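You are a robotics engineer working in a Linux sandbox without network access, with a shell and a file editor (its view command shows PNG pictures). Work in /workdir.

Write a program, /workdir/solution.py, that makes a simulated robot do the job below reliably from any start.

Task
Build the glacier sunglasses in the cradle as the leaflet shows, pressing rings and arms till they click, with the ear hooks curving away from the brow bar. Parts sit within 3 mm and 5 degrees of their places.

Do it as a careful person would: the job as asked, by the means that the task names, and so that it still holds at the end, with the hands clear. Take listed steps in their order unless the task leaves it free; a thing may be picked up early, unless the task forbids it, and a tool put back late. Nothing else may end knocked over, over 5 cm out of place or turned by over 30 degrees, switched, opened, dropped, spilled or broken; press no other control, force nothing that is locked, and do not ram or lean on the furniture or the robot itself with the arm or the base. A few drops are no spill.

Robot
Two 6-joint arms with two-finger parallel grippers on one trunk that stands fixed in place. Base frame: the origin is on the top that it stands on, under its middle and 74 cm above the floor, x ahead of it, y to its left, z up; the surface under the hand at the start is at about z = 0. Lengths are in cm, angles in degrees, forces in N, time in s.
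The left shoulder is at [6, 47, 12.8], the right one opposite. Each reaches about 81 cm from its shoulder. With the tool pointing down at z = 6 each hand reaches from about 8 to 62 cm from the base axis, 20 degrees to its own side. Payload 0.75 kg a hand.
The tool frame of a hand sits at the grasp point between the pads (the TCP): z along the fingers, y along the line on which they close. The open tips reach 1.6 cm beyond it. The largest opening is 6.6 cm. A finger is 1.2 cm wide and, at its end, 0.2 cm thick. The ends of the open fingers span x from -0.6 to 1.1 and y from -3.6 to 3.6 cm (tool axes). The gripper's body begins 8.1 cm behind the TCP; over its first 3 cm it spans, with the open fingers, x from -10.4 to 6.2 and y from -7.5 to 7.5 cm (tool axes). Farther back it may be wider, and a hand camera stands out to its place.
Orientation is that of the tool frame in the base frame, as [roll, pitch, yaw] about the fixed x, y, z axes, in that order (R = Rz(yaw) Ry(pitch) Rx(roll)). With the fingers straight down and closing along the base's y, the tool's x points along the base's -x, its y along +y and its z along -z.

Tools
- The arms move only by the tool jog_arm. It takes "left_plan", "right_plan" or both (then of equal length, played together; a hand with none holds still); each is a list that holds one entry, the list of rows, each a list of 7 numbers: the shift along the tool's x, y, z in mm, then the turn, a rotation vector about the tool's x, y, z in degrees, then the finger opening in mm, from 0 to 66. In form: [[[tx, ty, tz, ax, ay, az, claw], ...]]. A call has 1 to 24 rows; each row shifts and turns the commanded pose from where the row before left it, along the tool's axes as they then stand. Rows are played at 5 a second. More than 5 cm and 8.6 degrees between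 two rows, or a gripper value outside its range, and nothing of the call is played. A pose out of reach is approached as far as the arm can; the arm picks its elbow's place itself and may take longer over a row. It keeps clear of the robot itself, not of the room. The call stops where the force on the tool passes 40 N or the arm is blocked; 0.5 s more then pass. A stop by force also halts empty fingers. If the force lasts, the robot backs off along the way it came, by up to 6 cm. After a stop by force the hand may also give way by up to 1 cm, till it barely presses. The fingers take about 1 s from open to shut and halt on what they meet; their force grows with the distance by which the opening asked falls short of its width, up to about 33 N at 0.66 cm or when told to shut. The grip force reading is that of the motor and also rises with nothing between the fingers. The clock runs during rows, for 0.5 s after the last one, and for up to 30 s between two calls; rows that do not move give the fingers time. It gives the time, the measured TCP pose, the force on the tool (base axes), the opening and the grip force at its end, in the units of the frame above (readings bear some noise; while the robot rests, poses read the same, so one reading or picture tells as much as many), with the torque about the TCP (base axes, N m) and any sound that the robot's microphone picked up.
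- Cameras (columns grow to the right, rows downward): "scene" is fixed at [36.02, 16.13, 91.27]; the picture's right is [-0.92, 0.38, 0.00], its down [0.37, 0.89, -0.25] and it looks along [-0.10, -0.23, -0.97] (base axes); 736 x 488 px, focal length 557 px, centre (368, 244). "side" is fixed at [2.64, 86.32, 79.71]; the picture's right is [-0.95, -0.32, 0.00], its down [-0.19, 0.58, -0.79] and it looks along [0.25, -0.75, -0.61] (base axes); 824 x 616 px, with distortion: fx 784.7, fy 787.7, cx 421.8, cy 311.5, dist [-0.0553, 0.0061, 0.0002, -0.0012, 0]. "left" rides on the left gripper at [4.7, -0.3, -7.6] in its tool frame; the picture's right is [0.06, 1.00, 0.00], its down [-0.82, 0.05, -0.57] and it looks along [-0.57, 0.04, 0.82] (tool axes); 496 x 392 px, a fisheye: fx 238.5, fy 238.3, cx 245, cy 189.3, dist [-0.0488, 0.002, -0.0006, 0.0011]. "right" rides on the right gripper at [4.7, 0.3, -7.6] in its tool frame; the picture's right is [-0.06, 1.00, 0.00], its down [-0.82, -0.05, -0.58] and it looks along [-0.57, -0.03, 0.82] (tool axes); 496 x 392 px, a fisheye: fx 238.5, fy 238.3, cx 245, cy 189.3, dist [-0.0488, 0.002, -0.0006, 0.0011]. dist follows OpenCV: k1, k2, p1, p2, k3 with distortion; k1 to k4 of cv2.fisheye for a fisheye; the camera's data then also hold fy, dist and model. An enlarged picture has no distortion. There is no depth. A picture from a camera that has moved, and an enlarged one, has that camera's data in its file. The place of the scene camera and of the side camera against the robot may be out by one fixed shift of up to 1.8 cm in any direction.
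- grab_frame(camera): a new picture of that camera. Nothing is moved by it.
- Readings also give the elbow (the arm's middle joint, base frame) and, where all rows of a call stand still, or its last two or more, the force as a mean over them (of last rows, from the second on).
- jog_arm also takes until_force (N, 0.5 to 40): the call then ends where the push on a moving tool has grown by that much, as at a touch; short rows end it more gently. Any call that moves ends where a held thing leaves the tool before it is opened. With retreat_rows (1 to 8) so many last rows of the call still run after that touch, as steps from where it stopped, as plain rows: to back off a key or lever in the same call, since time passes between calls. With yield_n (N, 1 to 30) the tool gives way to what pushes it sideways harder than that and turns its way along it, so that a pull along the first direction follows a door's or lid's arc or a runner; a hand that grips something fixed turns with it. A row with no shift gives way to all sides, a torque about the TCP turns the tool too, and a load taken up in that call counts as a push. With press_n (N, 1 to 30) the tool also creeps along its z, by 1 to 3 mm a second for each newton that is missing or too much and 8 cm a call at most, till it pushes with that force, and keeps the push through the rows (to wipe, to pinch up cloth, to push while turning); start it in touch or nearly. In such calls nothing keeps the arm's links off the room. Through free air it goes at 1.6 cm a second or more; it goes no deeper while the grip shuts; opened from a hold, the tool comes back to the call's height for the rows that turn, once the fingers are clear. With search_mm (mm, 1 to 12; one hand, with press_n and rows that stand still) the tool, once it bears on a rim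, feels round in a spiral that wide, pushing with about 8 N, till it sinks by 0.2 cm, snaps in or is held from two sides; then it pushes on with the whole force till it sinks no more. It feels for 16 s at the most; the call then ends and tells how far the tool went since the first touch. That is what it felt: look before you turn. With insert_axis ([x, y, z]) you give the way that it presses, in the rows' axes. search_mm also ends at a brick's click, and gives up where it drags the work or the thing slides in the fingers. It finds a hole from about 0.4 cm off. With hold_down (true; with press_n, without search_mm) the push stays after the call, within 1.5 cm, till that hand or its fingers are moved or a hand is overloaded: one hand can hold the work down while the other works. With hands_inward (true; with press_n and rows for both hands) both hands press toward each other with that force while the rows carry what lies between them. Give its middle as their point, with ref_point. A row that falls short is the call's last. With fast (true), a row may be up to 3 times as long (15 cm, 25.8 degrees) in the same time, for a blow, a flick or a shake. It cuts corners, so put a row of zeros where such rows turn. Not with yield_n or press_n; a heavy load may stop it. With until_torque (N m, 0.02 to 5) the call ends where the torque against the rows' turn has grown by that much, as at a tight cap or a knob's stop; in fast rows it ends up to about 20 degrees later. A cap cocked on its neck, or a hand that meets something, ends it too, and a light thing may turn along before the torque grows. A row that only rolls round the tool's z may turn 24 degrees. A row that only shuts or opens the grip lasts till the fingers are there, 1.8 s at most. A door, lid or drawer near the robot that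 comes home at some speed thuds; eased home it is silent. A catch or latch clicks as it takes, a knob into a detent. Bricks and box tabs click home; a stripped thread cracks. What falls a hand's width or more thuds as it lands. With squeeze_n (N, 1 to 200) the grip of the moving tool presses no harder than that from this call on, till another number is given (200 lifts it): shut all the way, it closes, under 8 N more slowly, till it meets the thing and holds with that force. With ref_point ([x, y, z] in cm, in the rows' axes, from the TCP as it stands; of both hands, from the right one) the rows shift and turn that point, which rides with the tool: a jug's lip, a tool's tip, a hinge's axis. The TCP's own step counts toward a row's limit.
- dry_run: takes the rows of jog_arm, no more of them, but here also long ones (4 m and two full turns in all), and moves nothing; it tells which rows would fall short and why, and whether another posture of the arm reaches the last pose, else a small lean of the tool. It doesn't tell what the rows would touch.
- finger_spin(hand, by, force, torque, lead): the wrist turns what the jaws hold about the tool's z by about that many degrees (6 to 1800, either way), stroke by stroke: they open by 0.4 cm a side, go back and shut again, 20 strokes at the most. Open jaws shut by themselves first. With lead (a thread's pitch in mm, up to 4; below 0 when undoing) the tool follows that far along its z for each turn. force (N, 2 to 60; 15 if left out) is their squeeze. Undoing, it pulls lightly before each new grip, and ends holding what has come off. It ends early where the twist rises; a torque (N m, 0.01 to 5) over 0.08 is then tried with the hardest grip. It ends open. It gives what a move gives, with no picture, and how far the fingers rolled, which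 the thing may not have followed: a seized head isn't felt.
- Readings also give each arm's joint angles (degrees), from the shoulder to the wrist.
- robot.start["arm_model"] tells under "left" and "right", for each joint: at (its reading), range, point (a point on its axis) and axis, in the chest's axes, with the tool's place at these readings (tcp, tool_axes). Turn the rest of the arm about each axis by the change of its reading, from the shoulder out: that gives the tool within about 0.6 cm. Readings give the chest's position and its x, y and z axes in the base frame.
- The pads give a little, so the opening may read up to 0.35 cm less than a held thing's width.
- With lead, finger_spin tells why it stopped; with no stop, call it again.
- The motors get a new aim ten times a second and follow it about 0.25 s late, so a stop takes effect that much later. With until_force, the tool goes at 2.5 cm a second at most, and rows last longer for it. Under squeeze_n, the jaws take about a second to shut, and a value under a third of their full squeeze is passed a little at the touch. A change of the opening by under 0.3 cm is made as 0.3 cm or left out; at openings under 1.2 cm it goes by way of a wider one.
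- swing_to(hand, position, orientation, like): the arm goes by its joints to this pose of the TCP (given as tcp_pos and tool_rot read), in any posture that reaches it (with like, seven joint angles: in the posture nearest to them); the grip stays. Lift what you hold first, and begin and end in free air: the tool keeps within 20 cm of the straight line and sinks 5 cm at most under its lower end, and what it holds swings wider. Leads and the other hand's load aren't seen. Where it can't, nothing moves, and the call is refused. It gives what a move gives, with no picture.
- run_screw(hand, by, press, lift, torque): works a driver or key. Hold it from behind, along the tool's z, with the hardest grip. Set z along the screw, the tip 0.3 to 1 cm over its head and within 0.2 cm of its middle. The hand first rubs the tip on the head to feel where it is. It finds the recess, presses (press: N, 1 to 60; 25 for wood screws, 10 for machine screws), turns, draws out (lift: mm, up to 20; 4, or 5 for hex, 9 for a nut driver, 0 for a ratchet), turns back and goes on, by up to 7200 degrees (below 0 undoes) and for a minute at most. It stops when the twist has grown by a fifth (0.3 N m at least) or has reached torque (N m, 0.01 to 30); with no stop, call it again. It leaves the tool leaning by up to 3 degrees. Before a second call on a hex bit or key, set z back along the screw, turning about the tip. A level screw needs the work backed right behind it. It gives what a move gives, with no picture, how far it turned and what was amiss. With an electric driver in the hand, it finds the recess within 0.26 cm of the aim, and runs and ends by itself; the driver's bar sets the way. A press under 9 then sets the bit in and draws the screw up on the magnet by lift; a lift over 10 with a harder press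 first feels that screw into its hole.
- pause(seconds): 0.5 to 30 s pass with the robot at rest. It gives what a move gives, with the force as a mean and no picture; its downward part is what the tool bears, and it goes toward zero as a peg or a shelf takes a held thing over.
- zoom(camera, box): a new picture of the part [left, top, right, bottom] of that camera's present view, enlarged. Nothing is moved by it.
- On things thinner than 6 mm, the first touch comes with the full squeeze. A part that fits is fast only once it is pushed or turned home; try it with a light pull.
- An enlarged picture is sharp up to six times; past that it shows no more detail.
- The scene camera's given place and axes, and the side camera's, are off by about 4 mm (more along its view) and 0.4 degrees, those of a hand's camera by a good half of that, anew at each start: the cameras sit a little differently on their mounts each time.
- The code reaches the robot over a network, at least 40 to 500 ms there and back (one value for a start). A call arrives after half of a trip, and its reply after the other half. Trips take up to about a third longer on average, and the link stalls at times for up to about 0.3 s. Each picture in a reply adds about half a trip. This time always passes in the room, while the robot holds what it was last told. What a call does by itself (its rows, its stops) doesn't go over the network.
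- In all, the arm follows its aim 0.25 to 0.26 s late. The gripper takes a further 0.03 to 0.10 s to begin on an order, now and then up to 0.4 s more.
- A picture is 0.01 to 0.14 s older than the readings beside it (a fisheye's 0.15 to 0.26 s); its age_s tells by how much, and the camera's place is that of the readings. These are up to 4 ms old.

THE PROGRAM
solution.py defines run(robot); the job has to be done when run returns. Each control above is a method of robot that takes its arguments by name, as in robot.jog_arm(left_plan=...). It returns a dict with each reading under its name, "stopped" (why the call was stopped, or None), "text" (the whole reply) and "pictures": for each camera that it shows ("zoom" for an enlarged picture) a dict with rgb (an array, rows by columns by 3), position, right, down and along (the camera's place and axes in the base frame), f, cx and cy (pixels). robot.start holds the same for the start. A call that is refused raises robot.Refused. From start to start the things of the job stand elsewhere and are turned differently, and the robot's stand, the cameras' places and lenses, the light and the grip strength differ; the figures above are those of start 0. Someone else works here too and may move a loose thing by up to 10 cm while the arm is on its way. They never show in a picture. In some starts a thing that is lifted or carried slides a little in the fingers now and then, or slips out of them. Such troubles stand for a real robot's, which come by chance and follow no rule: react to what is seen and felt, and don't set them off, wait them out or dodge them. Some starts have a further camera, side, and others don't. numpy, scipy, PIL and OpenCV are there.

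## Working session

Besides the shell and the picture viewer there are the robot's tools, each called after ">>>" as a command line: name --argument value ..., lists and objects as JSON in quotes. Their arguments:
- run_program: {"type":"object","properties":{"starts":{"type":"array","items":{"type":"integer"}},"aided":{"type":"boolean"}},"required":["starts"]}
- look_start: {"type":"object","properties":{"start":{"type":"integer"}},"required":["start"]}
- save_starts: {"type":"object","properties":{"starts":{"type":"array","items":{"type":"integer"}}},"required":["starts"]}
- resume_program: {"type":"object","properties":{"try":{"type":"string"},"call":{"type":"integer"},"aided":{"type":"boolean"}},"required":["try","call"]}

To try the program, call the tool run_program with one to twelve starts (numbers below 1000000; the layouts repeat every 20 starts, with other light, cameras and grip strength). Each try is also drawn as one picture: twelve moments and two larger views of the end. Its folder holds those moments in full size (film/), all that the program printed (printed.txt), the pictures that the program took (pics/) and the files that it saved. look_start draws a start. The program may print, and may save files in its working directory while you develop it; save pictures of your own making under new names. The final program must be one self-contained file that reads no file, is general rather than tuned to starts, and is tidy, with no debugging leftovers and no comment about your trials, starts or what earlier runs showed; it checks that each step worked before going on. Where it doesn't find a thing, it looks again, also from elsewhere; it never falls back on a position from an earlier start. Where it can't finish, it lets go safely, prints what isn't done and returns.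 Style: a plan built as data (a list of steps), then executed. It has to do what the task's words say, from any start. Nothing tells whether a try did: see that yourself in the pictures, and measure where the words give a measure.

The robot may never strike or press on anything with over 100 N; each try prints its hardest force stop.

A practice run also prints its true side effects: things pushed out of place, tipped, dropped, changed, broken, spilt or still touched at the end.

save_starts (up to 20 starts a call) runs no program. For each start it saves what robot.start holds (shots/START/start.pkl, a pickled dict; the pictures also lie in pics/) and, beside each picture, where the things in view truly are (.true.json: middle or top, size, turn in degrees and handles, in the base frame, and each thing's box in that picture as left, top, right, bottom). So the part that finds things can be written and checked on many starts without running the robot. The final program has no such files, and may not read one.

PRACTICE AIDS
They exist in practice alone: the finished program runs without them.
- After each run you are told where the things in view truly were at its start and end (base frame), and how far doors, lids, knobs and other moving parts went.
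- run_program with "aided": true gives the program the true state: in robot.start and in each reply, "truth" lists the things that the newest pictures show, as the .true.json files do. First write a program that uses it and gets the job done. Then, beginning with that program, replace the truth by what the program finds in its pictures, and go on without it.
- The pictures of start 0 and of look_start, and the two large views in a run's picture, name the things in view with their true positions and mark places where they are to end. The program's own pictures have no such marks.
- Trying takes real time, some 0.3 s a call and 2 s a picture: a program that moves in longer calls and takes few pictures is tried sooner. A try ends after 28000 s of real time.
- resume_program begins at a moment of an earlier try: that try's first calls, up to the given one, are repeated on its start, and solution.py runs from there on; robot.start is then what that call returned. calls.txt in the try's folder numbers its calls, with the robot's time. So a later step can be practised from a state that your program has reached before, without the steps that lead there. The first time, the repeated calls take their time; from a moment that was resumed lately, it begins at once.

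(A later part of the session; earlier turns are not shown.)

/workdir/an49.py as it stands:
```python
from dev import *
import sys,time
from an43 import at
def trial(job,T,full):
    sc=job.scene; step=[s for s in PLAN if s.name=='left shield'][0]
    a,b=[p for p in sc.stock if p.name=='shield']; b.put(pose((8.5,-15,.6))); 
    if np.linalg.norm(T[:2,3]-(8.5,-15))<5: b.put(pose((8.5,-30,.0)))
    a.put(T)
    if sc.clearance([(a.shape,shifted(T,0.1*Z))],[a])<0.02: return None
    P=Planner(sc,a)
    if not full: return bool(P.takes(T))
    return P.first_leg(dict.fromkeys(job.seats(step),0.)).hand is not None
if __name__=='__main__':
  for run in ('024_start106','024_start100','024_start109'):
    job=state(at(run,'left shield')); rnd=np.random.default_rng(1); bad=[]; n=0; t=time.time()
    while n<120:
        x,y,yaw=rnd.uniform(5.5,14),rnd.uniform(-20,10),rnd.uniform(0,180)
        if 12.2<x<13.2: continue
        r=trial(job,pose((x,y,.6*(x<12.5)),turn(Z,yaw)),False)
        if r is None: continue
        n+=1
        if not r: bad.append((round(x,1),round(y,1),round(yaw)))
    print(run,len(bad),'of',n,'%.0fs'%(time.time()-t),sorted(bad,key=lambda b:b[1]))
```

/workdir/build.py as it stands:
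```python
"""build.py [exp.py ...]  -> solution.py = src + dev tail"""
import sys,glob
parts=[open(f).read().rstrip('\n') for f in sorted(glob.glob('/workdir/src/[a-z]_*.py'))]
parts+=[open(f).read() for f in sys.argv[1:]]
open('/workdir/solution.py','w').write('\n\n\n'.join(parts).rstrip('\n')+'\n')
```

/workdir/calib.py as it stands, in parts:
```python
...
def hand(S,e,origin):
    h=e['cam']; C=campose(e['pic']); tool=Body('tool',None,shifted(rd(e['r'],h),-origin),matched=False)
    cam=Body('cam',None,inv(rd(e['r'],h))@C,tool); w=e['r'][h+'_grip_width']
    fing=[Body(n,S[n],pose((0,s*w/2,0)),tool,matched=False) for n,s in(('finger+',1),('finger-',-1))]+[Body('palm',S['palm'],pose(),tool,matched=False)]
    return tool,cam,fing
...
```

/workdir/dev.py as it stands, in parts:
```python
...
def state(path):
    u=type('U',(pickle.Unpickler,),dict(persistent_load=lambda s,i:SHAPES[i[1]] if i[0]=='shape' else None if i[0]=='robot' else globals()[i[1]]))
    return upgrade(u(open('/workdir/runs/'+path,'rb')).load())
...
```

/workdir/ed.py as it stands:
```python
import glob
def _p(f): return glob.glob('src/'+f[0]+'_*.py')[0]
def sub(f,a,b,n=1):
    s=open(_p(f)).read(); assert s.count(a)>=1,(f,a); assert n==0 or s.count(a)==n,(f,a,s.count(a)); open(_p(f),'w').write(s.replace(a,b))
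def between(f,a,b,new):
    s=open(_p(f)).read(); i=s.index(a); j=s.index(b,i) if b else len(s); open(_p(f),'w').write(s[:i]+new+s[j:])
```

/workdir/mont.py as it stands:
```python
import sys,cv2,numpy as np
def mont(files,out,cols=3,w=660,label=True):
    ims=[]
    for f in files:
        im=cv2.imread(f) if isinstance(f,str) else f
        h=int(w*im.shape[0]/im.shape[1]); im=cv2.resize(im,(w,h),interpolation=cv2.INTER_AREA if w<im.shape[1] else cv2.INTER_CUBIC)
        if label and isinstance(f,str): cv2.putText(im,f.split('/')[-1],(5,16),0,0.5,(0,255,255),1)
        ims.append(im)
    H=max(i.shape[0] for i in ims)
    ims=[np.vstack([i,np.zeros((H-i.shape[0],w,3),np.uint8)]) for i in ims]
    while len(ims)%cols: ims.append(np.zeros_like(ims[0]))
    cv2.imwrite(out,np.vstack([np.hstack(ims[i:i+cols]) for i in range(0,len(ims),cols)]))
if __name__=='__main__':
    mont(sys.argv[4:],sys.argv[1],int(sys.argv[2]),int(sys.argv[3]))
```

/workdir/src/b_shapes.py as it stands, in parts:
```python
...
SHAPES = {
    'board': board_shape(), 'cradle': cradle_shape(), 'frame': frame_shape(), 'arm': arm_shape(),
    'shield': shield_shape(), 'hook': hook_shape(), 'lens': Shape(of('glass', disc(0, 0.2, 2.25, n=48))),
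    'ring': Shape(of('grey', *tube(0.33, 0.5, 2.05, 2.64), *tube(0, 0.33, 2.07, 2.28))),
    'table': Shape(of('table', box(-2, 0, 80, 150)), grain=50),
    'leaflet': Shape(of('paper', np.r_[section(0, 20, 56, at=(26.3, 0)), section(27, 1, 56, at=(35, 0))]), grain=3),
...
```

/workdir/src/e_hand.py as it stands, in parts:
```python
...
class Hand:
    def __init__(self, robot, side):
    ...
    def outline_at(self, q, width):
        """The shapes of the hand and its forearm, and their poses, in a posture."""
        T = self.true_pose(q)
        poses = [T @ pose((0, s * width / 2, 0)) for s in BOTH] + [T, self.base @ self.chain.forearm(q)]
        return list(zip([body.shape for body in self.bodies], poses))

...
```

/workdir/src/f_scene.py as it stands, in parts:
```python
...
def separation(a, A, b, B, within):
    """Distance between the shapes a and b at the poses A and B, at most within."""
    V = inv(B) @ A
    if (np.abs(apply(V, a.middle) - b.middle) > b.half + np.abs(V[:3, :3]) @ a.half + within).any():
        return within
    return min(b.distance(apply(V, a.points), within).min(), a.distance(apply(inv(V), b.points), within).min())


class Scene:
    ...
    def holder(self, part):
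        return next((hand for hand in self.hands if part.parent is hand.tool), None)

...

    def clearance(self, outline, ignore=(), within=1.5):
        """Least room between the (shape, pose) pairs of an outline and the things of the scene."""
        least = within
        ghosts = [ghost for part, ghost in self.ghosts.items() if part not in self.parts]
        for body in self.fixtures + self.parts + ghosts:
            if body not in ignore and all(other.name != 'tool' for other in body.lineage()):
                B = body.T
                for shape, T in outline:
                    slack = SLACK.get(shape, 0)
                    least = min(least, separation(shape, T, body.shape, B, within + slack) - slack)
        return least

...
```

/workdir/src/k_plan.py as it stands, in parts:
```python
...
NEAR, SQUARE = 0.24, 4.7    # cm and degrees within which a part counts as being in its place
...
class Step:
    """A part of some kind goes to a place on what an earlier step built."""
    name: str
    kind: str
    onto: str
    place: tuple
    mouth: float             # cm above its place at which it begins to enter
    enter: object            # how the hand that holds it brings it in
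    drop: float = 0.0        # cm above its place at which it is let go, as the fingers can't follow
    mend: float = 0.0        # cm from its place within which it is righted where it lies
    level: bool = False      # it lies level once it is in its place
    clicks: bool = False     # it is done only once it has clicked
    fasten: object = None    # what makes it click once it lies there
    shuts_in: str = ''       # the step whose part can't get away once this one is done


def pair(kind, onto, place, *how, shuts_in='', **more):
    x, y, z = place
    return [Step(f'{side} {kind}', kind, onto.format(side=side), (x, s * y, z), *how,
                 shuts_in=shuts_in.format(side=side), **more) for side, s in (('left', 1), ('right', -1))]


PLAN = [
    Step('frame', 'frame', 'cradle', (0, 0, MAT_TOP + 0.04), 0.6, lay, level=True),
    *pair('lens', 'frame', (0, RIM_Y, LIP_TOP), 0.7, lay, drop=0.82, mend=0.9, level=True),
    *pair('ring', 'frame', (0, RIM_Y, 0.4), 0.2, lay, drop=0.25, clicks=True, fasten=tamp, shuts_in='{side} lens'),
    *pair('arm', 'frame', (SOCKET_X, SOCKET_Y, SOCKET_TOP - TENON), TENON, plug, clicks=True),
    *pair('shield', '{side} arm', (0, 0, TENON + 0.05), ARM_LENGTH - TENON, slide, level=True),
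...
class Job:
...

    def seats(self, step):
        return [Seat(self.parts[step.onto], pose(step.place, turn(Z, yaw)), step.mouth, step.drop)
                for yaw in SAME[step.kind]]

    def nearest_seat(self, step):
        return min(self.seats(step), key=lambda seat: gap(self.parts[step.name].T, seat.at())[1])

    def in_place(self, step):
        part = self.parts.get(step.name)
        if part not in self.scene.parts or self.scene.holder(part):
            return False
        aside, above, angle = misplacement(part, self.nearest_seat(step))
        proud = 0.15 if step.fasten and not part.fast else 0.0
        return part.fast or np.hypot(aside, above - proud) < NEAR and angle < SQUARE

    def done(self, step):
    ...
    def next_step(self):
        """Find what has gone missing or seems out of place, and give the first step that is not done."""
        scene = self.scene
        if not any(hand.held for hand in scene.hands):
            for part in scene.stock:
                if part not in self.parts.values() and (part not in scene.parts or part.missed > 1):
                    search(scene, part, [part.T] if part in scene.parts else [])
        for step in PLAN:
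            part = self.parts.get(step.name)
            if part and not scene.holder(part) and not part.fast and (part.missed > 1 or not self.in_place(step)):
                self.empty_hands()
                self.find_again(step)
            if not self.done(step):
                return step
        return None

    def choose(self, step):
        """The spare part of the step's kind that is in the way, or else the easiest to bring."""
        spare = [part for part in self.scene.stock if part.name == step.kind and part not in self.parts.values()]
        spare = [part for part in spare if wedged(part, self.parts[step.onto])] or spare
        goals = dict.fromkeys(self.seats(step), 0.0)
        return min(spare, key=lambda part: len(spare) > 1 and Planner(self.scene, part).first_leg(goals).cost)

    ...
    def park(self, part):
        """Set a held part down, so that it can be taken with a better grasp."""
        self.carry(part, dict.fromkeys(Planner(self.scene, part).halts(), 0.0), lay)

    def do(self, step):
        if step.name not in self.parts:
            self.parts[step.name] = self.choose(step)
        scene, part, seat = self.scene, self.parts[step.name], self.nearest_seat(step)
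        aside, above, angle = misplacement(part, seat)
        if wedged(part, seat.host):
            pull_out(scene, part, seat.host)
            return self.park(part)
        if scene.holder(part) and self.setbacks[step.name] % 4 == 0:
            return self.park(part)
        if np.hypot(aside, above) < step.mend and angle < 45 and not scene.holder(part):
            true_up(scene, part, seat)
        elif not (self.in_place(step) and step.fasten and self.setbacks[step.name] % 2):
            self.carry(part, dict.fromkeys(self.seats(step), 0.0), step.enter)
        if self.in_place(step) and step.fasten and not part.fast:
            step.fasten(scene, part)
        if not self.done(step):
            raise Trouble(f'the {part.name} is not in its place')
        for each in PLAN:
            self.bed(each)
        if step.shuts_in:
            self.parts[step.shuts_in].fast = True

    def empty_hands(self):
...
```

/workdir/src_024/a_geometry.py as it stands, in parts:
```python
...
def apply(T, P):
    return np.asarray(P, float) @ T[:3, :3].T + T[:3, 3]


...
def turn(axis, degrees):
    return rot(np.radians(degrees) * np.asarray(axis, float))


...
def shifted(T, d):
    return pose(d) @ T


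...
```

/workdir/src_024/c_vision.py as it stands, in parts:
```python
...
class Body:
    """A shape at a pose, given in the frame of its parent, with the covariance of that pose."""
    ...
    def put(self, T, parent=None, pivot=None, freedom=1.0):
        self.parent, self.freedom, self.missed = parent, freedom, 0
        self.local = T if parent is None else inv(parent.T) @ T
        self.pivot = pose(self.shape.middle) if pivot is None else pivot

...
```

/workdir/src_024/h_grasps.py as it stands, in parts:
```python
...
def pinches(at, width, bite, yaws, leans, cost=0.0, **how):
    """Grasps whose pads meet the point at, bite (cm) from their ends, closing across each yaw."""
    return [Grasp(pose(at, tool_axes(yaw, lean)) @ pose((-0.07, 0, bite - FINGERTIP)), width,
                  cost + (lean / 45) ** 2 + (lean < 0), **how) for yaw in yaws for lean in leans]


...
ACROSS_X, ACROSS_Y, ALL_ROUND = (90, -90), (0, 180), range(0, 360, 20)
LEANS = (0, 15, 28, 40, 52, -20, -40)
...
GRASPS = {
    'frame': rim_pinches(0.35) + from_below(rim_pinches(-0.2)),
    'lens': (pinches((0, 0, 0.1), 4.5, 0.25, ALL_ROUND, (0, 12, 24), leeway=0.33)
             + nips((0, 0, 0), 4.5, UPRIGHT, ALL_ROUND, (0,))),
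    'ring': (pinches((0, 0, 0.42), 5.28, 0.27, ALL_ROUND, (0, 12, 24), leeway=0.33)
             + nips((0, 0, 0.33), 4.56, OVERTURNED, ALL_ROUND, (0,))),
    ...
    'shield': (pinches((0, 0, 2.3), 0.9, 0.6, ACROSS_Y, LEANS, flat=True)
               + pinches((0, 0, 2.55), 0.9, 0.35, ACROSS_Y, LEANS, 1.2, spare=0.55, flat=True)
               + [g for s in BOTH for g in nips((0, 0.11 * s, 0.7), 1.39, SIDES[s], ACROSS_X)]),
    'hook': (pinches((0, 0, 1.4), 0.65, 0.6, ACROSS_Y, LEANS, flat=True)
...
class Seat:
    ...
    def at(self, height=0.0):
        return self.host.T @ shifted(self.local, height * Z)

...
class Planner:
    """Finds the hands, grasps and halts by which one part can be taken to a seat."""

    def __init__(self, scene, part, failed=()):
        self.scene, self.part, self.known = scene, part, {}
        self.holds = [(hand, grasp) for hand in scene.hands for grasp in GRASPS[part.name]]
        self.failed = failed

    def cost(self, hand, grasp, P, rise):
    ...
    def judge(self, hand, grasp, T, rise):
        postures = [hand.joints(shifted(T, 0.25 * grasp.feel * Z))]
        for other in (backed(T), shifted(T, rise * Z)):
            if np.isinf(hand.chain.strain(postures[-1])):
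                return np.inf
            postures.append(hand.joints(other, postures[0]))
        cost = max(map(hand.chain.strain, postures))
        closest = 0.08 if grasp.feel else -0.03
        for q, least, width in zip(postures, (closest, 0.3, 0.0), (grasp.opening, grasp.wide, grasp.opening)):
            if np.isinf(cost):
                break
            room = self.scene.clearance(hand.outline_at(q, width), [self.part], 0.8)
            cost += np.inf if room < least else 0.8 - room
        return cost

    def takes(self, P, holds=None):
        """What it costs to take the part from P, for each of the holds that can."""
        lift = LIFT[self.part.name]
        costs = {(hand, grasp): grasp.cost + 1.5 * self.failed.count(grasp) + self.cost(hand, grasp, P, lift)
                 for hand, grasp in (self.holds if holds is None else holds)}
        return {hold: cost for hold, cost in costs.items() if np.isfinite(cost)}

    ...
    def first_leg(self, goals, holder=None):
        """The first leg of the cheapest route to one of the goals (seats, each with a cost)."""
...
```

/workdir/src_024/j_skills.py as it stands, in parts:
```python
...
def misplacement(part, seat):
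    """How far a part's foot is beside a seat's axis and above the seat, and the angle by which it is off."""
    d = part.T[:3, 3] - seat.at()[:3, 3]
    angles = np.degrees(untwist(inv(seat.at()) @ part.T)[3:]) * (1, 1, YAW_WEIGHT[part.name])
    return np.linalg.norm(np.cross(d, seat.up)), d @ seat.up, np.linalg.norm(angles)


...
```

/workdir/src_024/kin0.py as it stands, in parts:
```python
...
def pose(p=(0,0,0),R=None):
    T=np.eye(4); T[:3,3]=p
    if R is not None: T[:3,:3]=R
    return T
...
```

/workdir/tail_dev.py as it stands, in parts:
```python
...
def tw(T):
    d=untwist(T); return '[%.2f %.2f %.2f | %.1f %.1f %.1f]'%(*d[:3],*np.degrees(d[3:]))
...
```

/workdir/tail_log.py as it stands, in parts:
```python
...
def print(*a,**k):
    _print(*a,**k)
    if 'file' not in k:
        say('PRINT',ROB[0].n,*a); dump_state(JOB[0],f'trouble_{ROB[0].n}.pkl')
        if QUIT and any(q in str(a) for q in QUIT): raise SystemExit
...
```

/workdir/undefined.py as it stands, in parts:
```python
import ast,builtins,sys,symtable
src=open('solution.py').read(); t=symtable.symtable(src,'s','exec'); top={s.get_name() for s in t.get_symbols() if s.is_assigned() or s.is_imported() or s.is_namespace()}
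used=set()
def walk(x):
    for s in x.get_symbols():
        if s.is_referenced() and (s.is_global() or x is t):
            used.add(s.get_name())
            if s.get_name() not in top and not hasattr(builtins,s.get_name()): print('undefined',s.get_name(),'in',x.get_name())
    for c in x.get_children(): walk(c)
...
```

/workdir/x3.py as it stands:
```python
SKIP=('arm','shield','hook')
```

```bash
cd /workdir && cat > an50.py <<'EOF'
from an49 import *
import pickle
base=list(GRASPS['shield'])
L2=(-8,8,-30)
V={'base':base,
 'leans':pinches((0,0,2.55),0.9,0.35,ACROSS_Y,L2,1.2,spare=0.55,flat=True),
 'top':pinches((0,0,2.8),0.9,0.2,ACROSS_Y,LEANS+L2,2.5,spare=0.5,flat=True),
 'skew':pinches((0,0,2.7),1.25,0.3,(20,-20,160,200),LEANS+L2,2.5,spare=0.5),
 'skew2':pinches((0,0,2.7),1.5,0.3,(35,-35,145,215),LEANS+L2,2.5,spare=0.5)}
for run in ('024_start106','024_start100','024_start109'):
    jobs=[state(at(run,n)) for n in ('left shield','left arm','right arm')]; job=jobs[0]; rnd=np.random.default_rng(1); n=0
    while n<260:
        x,y,yaw=rnd.uniform(5.5,14),rnd.uniform(-20,10),rnd.uniform(0,180)
        if 12.2<x<13.2: continue
        T=pose((x,y,.6*(x<12.5)),turn(Z,yaw))
        GRASPS['shield']=base[:6]
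        r=trial(job,T,False)
        if r is None: continue
        n+=1
        if r: continue
        GRASPS['shield']=base
        if trial(job,T,False): continue
        ok=[]
        for k,g in list(V.items())[1:]:
            GRASPS['shield']=g
            if trial(job,T,False): ok.append(k)
        GRASPS['shield']=base+V['leans']+V['top']
        ok+=[k for k,j in zip(('BEFORE','BETWEEN'),jobs[1:]) if trial(j,T,False)]
        print(run[-3:],'%.1f %.1f %.0f'%(x,y,yaw),*ok,flush=True)
EOF
timeout 570 python an50.py
```

```text
106 7.8 -19.8 116 skew2
106 7.6 3.1 38 skew skew2 BEFORE BETWEEN
106 10.9 -1.5 6 top skew skew2 BETWEEN
106 7.9 -3.5 100 top BETWEEN
106 6.1 -18.4 38 leans top skew skew2 BEFORE BETWEEN
106 11.6 -3.3 76 top BETWEEN
106 10.9 4.6 168 top skew2
106 8.8 1.4 136 top skew skew2 BETWEEN
106 7.1 7.4 175 skew skew2 BEFORE
106 11.2 7.8 8 leans top skew skew2 BEFORE
106 8.6 -4.5 139 top skew skew2 BEFORE BETWEEN
106 8.2 -1.8 45 top skew skew2 BETWEEN
106 11.5 -3.6 83 top skew skew2 BEFORE BETWEEN
106 7.6 6.7 14 skew skew2 BEFORE
106 7.7 6.5 168 skew skew2 BEFORE
106 8.3 -4.4 142 top skew2 BEFORE BETWEEN
106 8.1 -18.9 170
100 7.9 -5.4 177 leans top skew skew2 BEFORE BETWEEN
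100 7.8 -19.8 116 skew2
100 6.9 -8.7 57 leans top skew skew2 BEFORE BETWEEN
100 7.2 9.6 136 leans top skew skew2 BEFORE BETWEEN
100 10.9 -1.5 6 top skew skew2
100 7.9 -3.5 100 top
100 6.1 -18.4 38 leans top skew skew2 BEFORE BETWEEN
100 7.9 8.4 173 leans top skew skew2 BEFORE BETWEEN
100 11.6 -3.3 76 top BETWEEN
100 8.3 8.3 174 leans top skew skew2 BEFORE BETWEEN
100 7.3 -5.1 18 leans top skew skew2 BEFORE BETWEEN
100 10.9 4.6 168 top skew2 BETWEEN
100 6.9 4.7 140 leans top skew skew2 BEFORE BETWEEN
100 9.4 0.7 155 leans top skew skew2
100 8.8 1.4 136 top skew skew2 BETWEEN
100 8.6 -4.5 139 top skew skew2 BEFORE BETWEEN
100 8.2 -1.8 45 top skew BEFORE BETWEEN
100 11.5 -3.6 83 top skew skew2 BEFORE
100 7.7 6.5 168 leans top skew skew2 BEFORE BETWEEN
100 8.3 -4.4 142 top skew2 BEFORE BETWEEN
100 8.1 -18.9 170
100 7.4 -6.0 0 leans top skew skew2 BEFORE BETWEEN
109 7.9 -5.4 177 skew skew2 BEFORE BETWEEN
109 7.8 -19.8 116 skew2
109 8.7 -4.9 3 skew skew2 BEFORE BETWEEN
109 10.1 -6.5 172 leans top skew skew2 BEFORE BETWEEN
109 10.9 -1.5 6 top skew skew2
109 7.9 -3.5 100 top
109 6.1 -18.4 38 skew skew2
109 10.8 -5.0 7 leans top skew skew2
109 11.6 -3.3 76 top BETWEEN
109 7.3 -3.2 140 skew skew2 BEFORE BETWEEN
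109 6.2 -10.6 46 skew skew2 BEFORE BETWEEN
109 10.5 -4.9 7 leans top skew skew2
109 7.3 -5.1 18 skew skew2 BEFORE BETWEEN
109 10.9 4.6 168 top skew skew2 BETWEEN
109 6.9 4.7 140 leans top skew skew2 BEFORE BETWEEN
109 8.8 1.4 136 top skew skew2 BETWEEN
109 6.7 -2.1 147 skew skew2 BEFORE BETWEEN
109 7.1 -9.0 3 leans top skew skew2 BEFORE BETWEEN
109 8.6 -4.5 139 skew skew2
109 10.8 -6.7 11 leans top skew skew2 BEFORE BETWEEN
109 8.2 -1.8 45 top skew skew2 BEFORE BETWEEN
109 11.5 -3.6 83 top skew skew2 BEFORE BETWEEN
109 7.7 6.5 168 leans top skew skew2 BEFORE BETWEEN
109 8.3 -4.4 142 skew2
109 8.1 -18.9 170
109 7.4 -6.0 0 skew skew2 BEFORE BETWEEN
```

```bash
cd /workdir && python - <<'EOF'
from ed import *
sub('h',"""               + pinches((0, 0, 2.55), 0.9, 0.35, ACROSS_Y, LEANS, 1.2, spare=0.55, flat=True)
""","""               + pinches((0, 0, 2.55), 0.9, 0.35, ACROSS_Y, (*LEANS, 8, -8), 1.2, spare=0.55, flat=True)
               + pinches((0, 0, 2.8), 0.9, 0.2, ACROSS_Y, (*LEANS, 8, -8), 3.5, spare=0.55, flat=True)
""")
sub('h',"""    def __init__(self, scene, part, failed=()):
        self.scene, self.part, self.known = scene, part, {}
        self.holds = [(hand, grasp) for hand in scene.hands for grasp in GRASPS[part.name]]
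        self.failed = failed
""","""    def __init__(self, scene, part, failed=(), foreseen=()):
        self.scene, self.part, self.known = scene, part, {}
        self.holds = [(hand, grasp) for hand in scene.hands for grasp in GRASPS[part.name]]
        self.failed, self.foreseen = failed, foreseen    # grasps that have not worked; obstacles yet to come
""")
sub('h',"self.scene.clearance(hand.outline_at(q, width), [self.part], 0.8)","self.scene.clearance(hand.outline_at(q, width), [self.part], 0.8, self.foreseen)")
sub('f',"""    def clearance(self, outline, ignore=(), within=1.5):""","""    def clearance(self, outline, ignore=(), within=1.5, others=()):""")
sub('f',"for body in self.fixtures + self.parts + ghosts:","for body in [*self.fixtures, *self.parts, *ghosts, *others]:")
sub('k',"""    shuts_in: str = ''  ""","""    tall: bool = False       # once built in, it stands in the way of the hands
    shuts_in: str = ''  """)
sub('k',"TENON, plug, clicks=True),","TENON, plug, clicks=True, tall=True),")
sub('k',"""    def do(self, step):
        if step.name not in self.parts:
""",'''    def hemmed_in(self, part):
        """Whether a spare part can be taken now, but hardly or not at all once the tall parts are built in."""
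        tall = [Body(step.kind, SHAPES[step.kind], self.seats(step)[0].at()) for step in PLAN if step.tall]
        now, later = (min(Planner(self.scene, part, self.failed, foreseen).takes(part.T).values(), default=np.inf)
                      for foreseen in ((), tall))
        return later > now + 2

    def make_way(self, step):
        """Before a tall part is built in, move the spare parts that it would keep the hands from."""
        for part in self.spares():
            if part.name != step.kind and (self.scene.holder(part) or self.hemmed_in(part)):
                self.park(part)

    def do(self, step):
        if step.tall and not any(hand.held in self.parts.values() for hand in self.scene.hands):
            self.make_way(step)
        if step.name not in self.parts:
''')
sub('k',"""            for part in scene.stock:
                if part not in self.parts.values() and (part not in scene.parts or part.missed > 1):
""","""            for part in self.spares():
                if part not in scene.parts or part.missed > 1:
""")
sub('k',"""        spare = [part for part in self.scene.stock if part.name == step.kind and part not in self.parts.values()]
""","""        spare = [part for part in self.spares() if part.name == step.kind]
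""")
sub('k',"""    def seats(self, step):
""","""    def spares(self):
        return [part for part in self.scene.stock if part not in self.parts.values()]

    def seats(self, step):
""")
EOF
cat > an51.py <<'EOF'
from dev import *
from an43 import at
import glob,os,time
runs=[os.path.basename(r) for r in sorted(glob.glob('runs/024_*'))]+['021_start%d'%k for k in (52,53,54,55,56,57)]+['018_start38','018_start39']
for run in runs:
  out=[]
  for name in ('left arm','right arm','left shield'):
    try: job=state(at(run,name))
    except Exception as e: continue
    tall=[Body(s.kind,SHAPES[s.kind],job.seats(s)[0].at()) for s in PLAN if s.tall]
    for part in job.spares():
        if part.name=='shield':
            c=[min(Planner(job.scene,part,(),f).takes(part.T).values(),default=np.inf) for f in ((),tall)]
            out.append('%.1f/%.1f%s'%(*c,'*' if c[1]>c[0]+2 else '') if name!='left shield' else '%.1f'%c[0])
    out.append('|')
  print(run,*out,flush=True)
EOF
timeout 570 python an51.py
```

```text
024_start100 0.0/1.5 0.4/0.4 | 0.0/1.5 0.4/0.4 | 1.2 0.1 |
024_start101 3.0/inf* 0.0/0.0 | inf/inf 0.0/0.0 | 1.7 0.0 |
024_start102 0.4/0.6 0.0/0.0 | 0.4/0.7 0.0/0.0 | 0.6 0.0 |
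024_start103 0.4/0.4 inf/inf | 0.4/0.4 2.6/2.6 | 0.1 2.3 |
024_start104 0.2/0.2 0.1/0.1 | 0.1/0.1 0.1/0.1 | 0.1 0.1 |
024_start105 0.1/0.1 0.5/0.5 | 0.1/0.1 0.6/0.6 | 0.1 0.0 |
024_start106 0.5/4.3* 0.0/0.0 | 0.4/0.9 0.0/0.0 | 1.0 0.0 |
024_start107
024_start108 0.0/0.1 3.2/3.2 | 0.0/0.1 2.1/2.1 | 0.0 0.9 |
024_start109 0.7/inf* 0.9/2.3 | 0.6/inf* 0.9/2.1 | 3.4 0.5 |
024_start110 0.0/0.0 0.3/0.4 | 0.0/0.0 0.3/0.4 | 0.0 0.4 |
024_start111 0.5/1.9 inf/inf | 0.5/2.1 inf/inf | 0.0 2.0 |
021_start52 0.0/0.5 0.0/0.0 | 0.1/0.5 0.0/0.0 | 0.5 0.0 |
021_start53 2.3/2.3 1.2/2.3 | 2.3/2.3 1.2/4.2* | 2.1 0.3 |
021_start54 0.5/2.0 0.0/0.0 | 0.5/1.9 0.0/0.0 | 0.0 0.0 |
021_start55 0.0/0.0 0.2/1.0 | 0.0/0.0 0.2/1.0 | 0.0 0.9 |
021_start56
021_start57 6.4/inf* 0.0/0.0 | 2.8/2.8 0.0/0.0 | 0.6 0.0 |
018_start38 0.1/0.5 inf/inf | 0.3/0.5 inf/inf | 0.5 2.6 |
018_start39 1.0/4.2* inf/inf | 0.0/0.0 inf/inf | 0.1 3.4 |
```

```bash
cd /workdir && python - <<'EOF'
from ed import *
sub('h',"""        self.failed, self.foreseen = failed, foreseen    # grasps that have not worked; obstacles yet to come
""","""        self.failed = failed        # grasps that have not worked
        self.foreseen = foreseen    # where the parts of some kind will stand, in place of where they stand now
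        self.ignored = [part] + [other for other in scene.parts if any(other.name == body.name for body in foreseen)]
""")
sub('h',"self.scene.clearance(hand.outline_at(q, width), [self.part], 0.8, self.foreseen)","self.scene.clearance(hand.outline_at(q, width), self.ignored, 0.8, self.foreseen)")
EOF
timeout 570 python an51.py; python an43.py
```

```text
024_start100 0.0/1.2 0.4/0.1 | 0.0/1.2 0.4/0.1 | 1.2 0.1 |
024_start101 3.0/1.8 0.0/0.0 | inf/1.8 0.0/0.0 | 1.7 0.0 |
024_start102 0.4/0.6 0.0/0.0 | 0.4/0.7 0.0/0.0 | 0.6 0.0 |
024_start103 0.4/0.1 inf/2.6 | 0.4/0.1 2.6/2.6 | 0.1 2.3 |
024_start104 0.2/0.2 0.1/0.1 | 0.1/0.1 0.1/0.1 | 0.1 0.1 |
024_start105 0.1/0.1 0.5/0.0 | 0.1/0.1 0.6/0.0 | 0.1 0.0 |
024_start106 0.5/1.1 0.0/0.0 | 0.4/0.9 0.0/0.0 | 1.0 0.0 |
024_start107
024_start108 0.0/0.1 3.2/1.5 | 0.0/0.1 2.1/0.9 | 0.0 0.9 |
024_start109 0.7/5.5* 0.9/0.7 | 0.6/3.5* 0.9/0.5 | 3.4 0.5 |
024_start110 0.0/0.0 0.3/0.4 | 0.0/0.0 0.3/0.4 | 0.0 0.4 |
024_start111 0.5/0.1 inf/2.0 | 0.5/0.2 inf/2.0 | 0.0 2.0 |
021_start52 0.0/0.5 0.0/0.0 | 0.1/0.5 0.0/0.0 | 0.5 0.0 |
021_start53 2.3/2.3 1.2/0.3 | 2.3/2.3 1.2/0.3 | 2.1 0.3 |
021_start54 0.5/0.1 0.0/0.0 | 0.5/0.0 0.0/0.0 | 0.0 0.0 |
021_start55 0.0/0.0 0.2/0.9 | 0.0/0.0 0.2/0.9 | 0.0 0.9 |
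021_start56
021_start57 6.4/0.6 0.0/0.0 | 2.8/0.6 0.0/0.0 | 0.6 0.0 |
018_start38 0.1/0.5 inf/2.5 | 0.3/0.5 inf/2.6 | 0.5 2.6 |
018_start39 1.0/0.0 inf/3.5 | 0.0/0.0 inf/3.4 | 0.1 3.4 |
023_start64/state_530.pkl left arm 12.3 left w0.4/75 z1.8 meet nipw0.4/54 z10.6 11s
023_start65/state_685.pkl right arm 13.2 right nipw0.9/90 z6.1 halt [-12.00 -11.75 0.20 | 0.0 127.3 127.3] 10s
023_start71/state_604.pkl right arm 10.3 right nipw0.4/90 z10.3 meet w0.4/52 z4.0 9s
023_start67/state_784.pkl right hook NONE 0s
018_start23/state_836.pkl left shield 4.3 left w0.9/28 z2.2 goal 0s
018_start23/state_836.pkl left shield 12.8 left nipw1.4/90 z0.6 meet w0.9/0 z2.1 6s
018_start27/state_769.pkl left shield 8.2 right nipw1.4/90 z0.6 meet w0.9/15 z2.1 6s
018_start27/state_769.pkl left shield 1.1 left w0.9/0 z2.1 goal 0s
018_start31/state_855.pkl left shield 7.8 right nipw1.4/90 z0.6 meet w0.9/15 z2.1 6s
018_start31/state_855.pkl left shield 4.6 right w0.9/0 z2.1 halt [-12.00 -6.00 0.00 | 0.0 0.0 180.0] 7s
018_start33/state_792.pkl left shield 8.0 right nipw1.4/90 z0.6 meet w0.9/15 z2.1 6s
018_start33/state_792.pkl left shield 4.9 right w0.9/0 z2.1 halt [-12.00 -6.00 0.00 | 0.0 0.0 180.0] 7s
018_start38/state_984.pkl left shield 1.1 right w0.9/28 z2.2 goal 0s
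018_start38/state_984.pkl left shield 9.4 right nipw1.4/102 z0.7 meet w0.9/28 z2.2 7s
018_start39/state_855.pkl left shield 0.6 left w0.9/15 z2.1 goal 0s
018_start39/state_855.pkl left shield 12.2 left nipw1.4/102 z0.7 meet w0.9/52 z2.2 7s
021_start53/state_1110.pkl left shield 7.8 right nipw1.4/90 z0.6 meet w0.9/28 z2.2 6s
021_start53/state_1110.pkl left shield 4.8 right w0.9/0 z2.1 halt [-12.00 -6.00 0.00 | 0.0 0.0 180.0] 6s
```

```bash
cd /workdir && cat > an52.py <<'EOF'
from an49 import *
import sys
L=[]
for run in ('018_start23','018_start27','018_start31','018_start33','018_start38','018_start39'):
    job=state(at(run,'left shield'))
    L+=[p.T for p in job.scene.stock if p.name=='shield' and abs(p.T[2,2])<.7]
if sys.argv[1]=='0':
    for T in L: print(apply(T,SHAPES['shield'].middle).round(1),T[:3,2].round(2))
rnd=np.random.default_rng(int(sys.argv[1]))
for run in (('024_start106','024_start100'),('024_start109','024_start101'))[int(sys.argv[1])]:
    job=state(at(run,'left shield')); bad=[]; n=0; t=time.time()
    while n<22:
        T=L[rnd.integers(len(L))]; m=apply(T,SHAPES['shield'].middle)
        T=pose((m[0]+rnd.uniform(-.3,.5),rnd.uniform(-18,8),m[2]),turn(Z,rnd.uniform(-25,25)))@pose(-m)@T
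        job.scene.fixtures[0].local=pose()
        r=trial(job,T,True)
        if r is None: continue
        n+=1
        if not r: bad.append((apply(T,SHAPES['shield'].middle).round(1).tolist(),T[:3,2].round(1).tolist(),trial(job,T,False)))
    print(run,len(bad),'of',n,'%.0fs'%(time.time()-t),*bad,sep='\n   ',flush=True)
EOF
(timeout 560 python an52.py 1 > /tmp/o1.txt &) ; timeout 560 python an52.py 0; sleep 15; cat /tmp/o1.txt
```

```text
[14.7  6.6  0.5] [ 0.96 -0.26  0.03]
[ 14.8 -12.2   0.6] [ 0.88 -0.48  0.01]
[15.5 -8.9  0.5] [ 0.88 -0.47  0.02]
[ 14.7 -15.4   0.5] [ 0.98 -0.2   0.03]
[14.7 -7.7  0.5] [0.88 0.47 0.03]
[14.7 -0.6  0.5] [ 0.97 -0.24  0.02]
024_start106
   0
   of
   22
   143s
024_start100
   0
   of
   22
   131s
024_start109
   0
   of
   22
   133s
024_start101
   0
   of
   22
   133s
```

```bash
cd /workdir && cat > an53.py <<'EOF'
from an49 import *
import sys
rnd=np.random.default_rng(int(sys.argv[1]))
for run in (('024_start106','024_start100'),('024_start109','024_start103'))[int(sys.argv[1])]:
    job=state(at(run,'frame')); sc=job.scene; part=[p for p in sc.stock if p.name=='frame'][0]; bad=[]; n=0; t=time.time(); kinds=Counter()
    while n<40:
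        T=pose((rnd.uniform(4.5,11),rnd.uniform(12,24),1.5),turn(Z,rnd.uniform(0,360)))
        part.put(T)
        if sc.clearance([(part.shape,shifted(T,0.1*Z))],[part])<0.02: continue
        n+=1; g=dict.fromkeys(job.seats(PLAN[0]),0.); r=Planner(sc,part).first_leg(g)
        kinds['none' if r.hand is None else 'goal' if r.end in g else type(r.end).__name__]+=1
        if r.hand is None or r.cost==0: bad.append(tw(T))
    print(run,dict(kinds),'%.0fs'%(time.time()-t),*bad,flush=True)
EOF
(timeout 560 python an53.py 1 > /tmp/o1.txt &) ; timeout 560 python an53.py 0; sleep 20; cat /tmp/o1.txt; n=$(grep -n "#### left ring" runs/024_start104/dev.txt | head -1 | cut -d: -f1); sed -n "$n,+32p" runs/024_start104/dev.txt | grep -v "advance" | cut -c1-200
```

```text
024_start106 {'goal': 40} 22s
024_start100 {'goal': 40} 22s
024_start109 {'goal': 40} 22s
024_start103 {'goal': 40} 21s
#### left ring @315 t=578
 =first_leg@315 ring 0.4 left w5.3/12 goal
 =first_leg@315 ring 0.7 right w5.3/24 goal
 =first_leg@315 ring 0.4 left w5.3/12 goal
grip@318 ring [-2.04 -13.52 1.62 | -0.0 0.3 0.0]
  look@324 t=599 0.5s l[0.33 0.10 -0.09 | -0.2 0.4 -0.2] bo53/53 cr100/111 ri150/185 ri32/32 ho14/14 fr18/22 sh10/11
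 =behold@324 ring [-2.03 -13.53 1.66 | 0.3 -0.1 -0.2] 
  look@330 t=610 0.5s l[0.04 0.01 0.03 | -0.0 0.1 0.1] bo49/50 cr100/106 ri168/196 ri61/71 ho10/10 fr14/17
 =behold@330 ring [-2.03 -13.51 1.65 | 0.3 0.1 -0.2] 
 =grip@334 [-0.01 0.01 0.01 | -0.1 -0.1 0.2] F3 w5.21 c0
  look@345 t=630 0.5s l[0.01 0.01 -0.02 | 0.0 0.1 0.0] bo49/50 cr93/100 ri163/175 ri74/84 fr12/13 sh9/11
 =behold@345 ring [0.01 -0.00 0.04 | -0.3 -0.6 -0.6] 
  look@350 t=636 1.0s l[0.23 0.02 -0.00 | -0.3 0.2 -0.0] bo62/63 cr224/252 le38/48 le16/29 ri127/161 ri12/14 fr175/212 sh19/21
 =behold@350 ring [0.02 -0.00 0.02 | -0.1 -1.0 -0.4] 
  look@359 t=652 1.7s l[0.03 0.00 -0.01 | -0.1 -0.1 0.0] r[0.23 -0.16 -0.10 | -0.2 -0.3 -0.0] bo177/182 cr389/461 le54/64 le39/54 ri203/264 ri11/14 ar14/14 fr297/392 ar12/16
 =behold@359 ring [0.03 0.00 0.01 | 0.1 -1.2 0.2] 
    refit ring [-0.00 0.00 0.00 | -0.0 -0.1 -0.7] 196 0.77 3.5s 
  look@369 t=681 4.6s l[0.01 -0.02 0.02 | -0.1 0.0 -0.1] r[-0.00 0.03 0.02 | -0.0 0.0 0.0] bo175/181 cr297/375 le27/46 le5/42 ri218/318 ri13/17 ho10/10 fr94/379 sh10/11 ar12/14 ar14/15
 =behold@369 ring [0.04 0.00 0.04 | 0.3 -3.0 0.7] 
PRINT 369 left ring: the frame is not where it was
#### left ring @375 t=695
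 =first_leg@375 ring 0.3 left w5.2/9 goal
  look@381 t=702 1.6s l[0.00 0.01 0.01 | 0.0 0.1 -0.0] bo66/68 cr217/239 le39/44 le26/32 ri160/176 ri16/17 fr162/191 sh21/22
 =behold@381 ring [0.06 -0.00 0.01 | -0.1 -4.3 0.6] 
  look@390 t=720 1.7s l[0.01 0.02 -0.00 | -0.1 0.0 0.0] r[0.08 -0.05 -0.05 | -0.2 -0.1 -0.1] bo181/187 cr349/421 le54/63 le44/54 ri203/257 ri8/13 fr309/393 sh10/10 ar13/13 ar16/16
 =behold@390 ring [0.05 0.00 0.01 | 0.1 -3.7 0.5] 
    refit ring [0.00 0.00 -0.00 | -0.0 0.1 -3.2] 216 0.84 3.6s 
  look@396 t=732 1.5s l[0.00 0.01 -0.00 | -0.0 0.0 -0.0] r[0.00 0.00 0.01 | -0.0 0.0 0.0] bo173/181 cr269/347 le63/66 le35/41 ri242/324 ar26/30 ho11/11 fr290/385 ar12/12
 =behold@396 ring [0.07 -0.00 -0.01 | 0.3 -3.8 3.7] 
 =line_up@396 2 [0.01 0.03 0.56 | 0.3 -0.2 -0.0]
```

```bash
cd /workdir && grep -v "advance\|look@" runs/024_start102/dev.txt | sed -n '/#### frame/,/#### right lens/p' | cut -c1-150 | grep -v "behold\|refit" | head -60
```

```text
#### frame @100 t=188
 =first_leg@100 frame 1.1 left w5.5/0 goal
grip@102 frame [5.89 17.50 1.62 | -0.3 1.2 61.0]
 =grip@120 [0.04 0.01 -0.09 | -0.0 0.0 -0.1] F4 w5.39 c0
 =line_up@159 2 [0.00 -0.01 0.87 | 0.2 0.0 -0.0]
 =ease [-0.01 -0.14 2.71 | -0.3 -0.1 -0.2] F2 w5.39 c0
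let_go@166 left F2 w5.39 c0
 =gauge@180 frame [-0.01 -0.14 2.67 | 0.1 -0.1 -0.3] 
DONE frame [-0.01 -0.14 2.64 | 0.0 -0.0 -0.3] 
#### left lens @180 t=365
pull_out@180 
grip@182 frame [0.00 -0.13 2.64 | 0.0 -0.0 -0.3]
 =grip@199 [0.02 -0.01 -0.10 | -0.0 0.1 0.3] F4 w0.89 c0
grip@214 lens [-3.40 9.02 6.00 | -0.4 -1.1 -61.4]
 =grip@230 [0.09 0.09 0.05 | 0.1 0.3 0.8] F3 w4.42 c0
let_go@236 left F0 w4.42 c0
PRINT 238 left lens: the frame slipped out of the right hand
search@241 frame missed 0
examine@241 frame [-3.24  0.02  4.48]
 =examine@257 True [-2.46 0.67 3.04 | -2.8 0.5 2.3] 
#### frame @257 t=524
 =first_leg@257 frame 1.0 right w5.5/0 goal
grip@259 frame [-2.46 0.67 3.04 | -2.8 0.5 2.3]
 =grip@274 [-0.05 -0.01 -0.09 | 0.1 0.1 0.1] F3 w5.39 c0
 =line_up@341 2 [-0.04 0.00 1.00 | -0.3 0.1 0.1]
 =ease [-0.11 -0.08 2.69 | -0.1 -0.0 -0.4] F2 w5.39 c0
let_go@347 right F2 w5.39 c0
 =gauge@360 frame [-0.03 0.09 2.66 | 0.1 -0.0 0.1] 
DONE frame [-0.03 0.09 2.64 | 0.0 -0.0 0.1] 
search@360 lens missed 0
examine@360 lens [-0.6   8.86  2.73]
 =examine@377 True [-0.58 8.81 2.78 | -1.7 -1.1 -87.1] 
#### left lens @377 t=822
pull_out@377 
grip@379 frame [-0.09 -0.09 2.64 | 0.0 -0.0 -0.3]
 =grip@397 [0.07 -0.02 -0.02 | -0.0 -0.0 0.1] F5 w0.89 c0
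grip@412 lens [-3.66 8.79 5.84 | -1.7 -0.8 -87.2]
 =grip@428 [-0.02 0.01 0.14 | -0.1 0.1 -0.2] F4 w4.42 c0
 =pull_out@505 
 =first_leg@505 lens 0.0 left w4.4/1 goal
 =line_up@519 1 [0.05 -0.05 0.25 | -0.2 0.5 0.4]
 =ease [-2.02 21.43 1.87 | 0.3 0.5 -79.8] F-0 w4.42 c0
let_go@522 left F-0 w4.42 c0
 =gauge@532 lens [-2.09 21.49 1.82 | -0.9 -1.8 -79.5] 
DONE left lens [-2.09 21.49 1.82 | -0.9 -1.8 -79.5] 
#### frame @532 t=1069
 =first_leg@532 frame 0.0 right w0.9/1 goal
 =line_up@547 1 [-0.13 0.04 0.30 | -0.4 -0.3 0.4]
 =ease [-12.10 -5.94 0.00 | -0.4 -0.5 0.4] F4 w0.89 c0
let_go@550 right F4 w0.89 c0
 =gauge@560 frame [-12.08 -5.99 -0.06 | 0.1 0.1 0.4] 
DONE frame [-12.08 -5.99 -0.06 | 0.1 0.1 0.4] 
search@560 frame missed 0
examine@560 frame [-12.08  -5.99   0.54]
 =examine@575 True [-12.09 -6.02 0.04 | -0.0 0.4 0.1] 
#### frame @575 t=1144
 =first_leg@575 frame 1.5 right w5.5/0 goal
grip@575 frame [-12.09 -6.02 0.04 | -0.0 0.4 0.1]
 =grip@590 [0.05 0.03 -0.08 | -0.1 0.4 0.1] F8 w5.39 c0
 =line_up@622 2 [-0.00 -0.01 0.90 | -0.2 0.2 0.0]
```

```bash
cd /workdir && python - <<'EOF'
from ed import *
sub('k',"""    shuts_in: str = ''       # the step whose part can't get away once this one is done
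""","""    covers: str = ''         # the step whose part it hides and shuts in
""")
sub('k',"""def pair(kind, onto, place, *how, shuts_in='', **more):
    x, y, z = place
    return [Step(f'{side} {kind}', kind, onto.format(side=side), (x, s * y, z), *how,
                 shuts_in=shuts_in.format(side=side), **more) for side, s in (('left', 1), ('right', -1))]
""","""def pair(kind, onto, place, *how, covers='', **more):
    x, y, z = place
    return [Step(f'{side} {kind}', kind, onto.format(side=side), (x, s * y, z), *how,
                 covers=covers.format(side=side), **more) for side, s in (('left', 1), ('right', -1))]
""")
sub('k',"fasten=tamp, shuts_in=","fasten=tamp, covers=")
sub('k',"""        if step.shuts_in:
            self.parts[step.shuts_in].fast = True
""","")
sub('k',"""    def in_place(self, step):
        part = self.parts.get(step.name)
        if part not in self.scene.parts or self.scene.holder(part):
            return False
        aside, above, angle = misplacement(part, self.nearest_seat(step))
        proud = 0.15 if step.fasten and not part.fast else 0.0
        return part.fast or np.hypot(aside, above - proud) < NEAR and angle < SQUARE
""",'''    def secured(self, step):
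        """Whether a step's part can't get away, as it has clicked or another lies over it."""
        return self.parts[step.name].fast or any(other.covers == step.name and self.in_place(other) for other in PLAN)

    def in_place(self, step):
        part = self.parts.get(step.name)
        if part not in self.scene.parts or self.scene.holder(part):
            return False
        aside, above, angle = misplacement(part, self.nearest_seat(step))
        proud = 0.15 if step.fasten else 0.0
        return self.secured(step) or np.hypot(aside, above - proud) < NEAR and angle < SQUARE
''')
sub('k',"""            if part and not scene.holder(part) and not part.fast and (part.missed > 1 or not self.in_place(step)):
""","""            loose = part and not scene.holder(part) and not self.secured(step)
            if loose and (part.missed > 1 or not self.in_place(step)):
""")
EOF
python build.py && python undefined.py; echo "SKIP=()" > x3.py; timeout 500 python replay.py 024_start107 582 700 x3.py | tail -3; grep -v "advance\|look@\|behold" /tmp/replay/dev.txt | cut -c1-160 | tail -8
```

```text
unused ['ARM_NIPS', 'HOOK_NIPS', 'run']
long []
  File "<string>", line 797, in shot
KeyError: 'left'

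  File "<string>", line 2396, in g
  File "<string>", line 1791, in grip
  File "<string>", line 1776, in come_round
  File "<string>", line 2396, in g
  File "<string>", line 891, in look
  File "<string>", line 797, in shot
KeyError: 'left'
```

```bash
cd /workdir && head -8 /tmp/replay/dev.txt | cut -c1-200; cat > an54.py <<'EOF'
from dev import *
job=state('024_start107/trouble_808.pkl'); sc=job.scene
lens=job.parts['right lens']; print(lens in sc.parts, lens.missed, job.secured(PLAN[2]), job.in_place(PLAN[2]))
job=state('024_start107/state_582.pkl'); sc=job.scene; part=[p for p in job.spares() if p.name=='ring'][0]
P=Planner(sc,part); t=P.takes(part.T); print(sorted([(round(c,2),h.side) for (h,g),c in t.items()])[:5])
h=sc.hands[1]; print(tw(sc.fixtures[3].T), tw(h.base))
for h in sc.hands: print(h.side,[ (b.name,round(min(separation(s,A,b.shape,b.T,30) for s,A in h.outline_at(h.q,6.6)),1)) for b in sc.fixtures])
EOF
python an54.py
```

```text
#### right ring @582 t=5
 =first_leg@582 ring 0.3 right w5.3/0 goal
grip@585 ring [-2.05 -22.54 1.59 | 0.4 0.1 -0.1]
  look@591 t=1120 0.6s r[0.46 0.07 -0.06 | -0.2 0.1 0.2] bo80/80 ri157/175 ho13/13 ho12/13
 =behold@591 ring [-2.04 -22.55 1.62 | 0.8 -0.3 -0.2] 
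  look@598 t=1134 0.6s r[0.06 0.01 0.01 | -0.0 -0.0 -0.0] bo74/74 ri185/198 ho11/11 ho13/13
 =behold@598 ring [-2.04 -22.55 1.62 | 0.7 -0.2 -0.2] 
 =advance@602 -1.0 0.14 True F5 w6.60 c1
False 0 True False
[(np.float64(0.0), 'right'), (np.float64(0.0), 'right'), (np.float64(0.0), 'right'), (np.float64(0.0), 'right'), (np.float64(0.0), 'right')]Traceback (most recent call last):
  File "/workdir/an54.py", line 6, in <module>
    h=sc.hands[1]; print(tw(sc.fixtures[3].T), tw(h.base))
                            ~~~~~~~~~~~^^^
IndexError: list index out of range
```

```bash
cd /workdir && grep -n "def state" -A6 dev.py; head -12 dev.py; grep -n "def upgrade" -A14 tail_dev.py; sed -n 9,16p /tmp/replay/dev.txt | cut -c1-160
```

```text
35:def state(path):
36-    u=type('U',(pickle.Unpickler,),dict(persistent_load=lambda s,i:SHAPES[i[1]] if i[0]=='shape' else None if i[0]=='robot' else globals()[i[1]]))
37-    return upgrade(u(open('/workdir/runs/'+path,'rb')).load())
38-def tw(T):
39-    d=untwist(T); return '[%.2f %.2f %.2f | %.1f %.1f %.1f]'%(*d[:3],*np.degrees(d[3:]))
40-def nearest(scene,hand,q,width=None):
41-    out=[]
import glob,os,pickle
exec(''.join(open(f).read()+'\n' for f in sorted(glob.glob('/workdir/src/[a-z]_*.py'))))
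from mont import mont
def load(run):
    L=pickle.load(open(f'runs/{run}/log.pkl','rb'))
    return L,[e for e in L if 'png' in e]
def img(e): return cv2.imdecode(e['png'],1)
def pic(e): return dict(e['pic'],rgb=img(e)[:,:,::-1])
def campose(p): return pose(p['position'],nearest_rotation(np.array([p['right'],p['down'],p['along']]).T))
def eul(r): return Rotation.from_euler('xyz',r,degrees=True).as_matrix()
def rd(r,h): return pose(r[h+'_tcp_pos'],eul(r[h+'_tool_rot']))
def overlay(shot,F=None,k=1,bodies=None):
67:def upgrade(job):
68-    sc=job.scene
69-    if not hasattr(sc,'cradle'):
70-        sc.cradle=Body('cradle',SHAPES['cradle'],freedom=np.array([1,1,0.02,0.02,0.02,1])); sc.cradle.loosen(.1,.5); sc.parts.insert(0,sc.cradle); job.parts['cradle']=sc.cradle; job.setbacks=Counter()
71-        f=job.parts.get('frame')
72-        if f and f.parent is sc.board: f.parent=sc.cradle
73-    sc.table=sc.fixtures[1]
74-    if len(sc.fixtures)<4:
75-        for h in sc.hands: h.stand=Body('stand',None,h.base)
76-        sc.fixtures.append(Body('mast',SHAPES['mast'],parent=sc.hands[0].stand,matched=False))
77-    if not hasattr(sc,'ghosts'): sc.ghosts={}; sc.cradle.freedom=LEVEL
78-    for p in sc.stock:
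79-        if np.shape(p.freedom)==(6,) and np.allclose(p.freedom,LEVEL): p.freedom=LEVEL
80-    return job
 =grip@605 [-0.07 -0.05 0.09 | 0.0 -0.0 0.0] F4 w5.22 c1
 =advance@608 1.0 1.00 True F-6 w5.22 c1
  look@611 t=1156 0.6s r[0.14 0.18 -0.00 | -0.0 -0.0 -0.3] bo51/53 ri185/192 ho13/13
 =behold@611 ring [0.06 -0.00 -0.06 | -0.1 0.3 -0.5] 
  look@616 t=1162 3.3s r[0.28 0.04 -0.07 | -0.2 -0.4 0.1] bo73/73 cr176/181 le12/50 ri33/36 ri151/175 ar17/19 fr132/185
 =behold@616 ring [0.07 0.00 -0.07 | 0.1 -0.2 -0.4] 
  look@627 t=1182 7.4s l[0.02 -0.03 0.07 | -0.5 0.1 -0.6] r[0.00 0.01 0.02 | -0.0 0.0 0.0] bo160/167 cr407/436 le5/50 ri63/97 ri177/216 ar19/20 fr196/277 sh5/24
 =behold@627 ring [0.07 -0.00 -0.06 | -0.2 -0.3 -0.4] 
```

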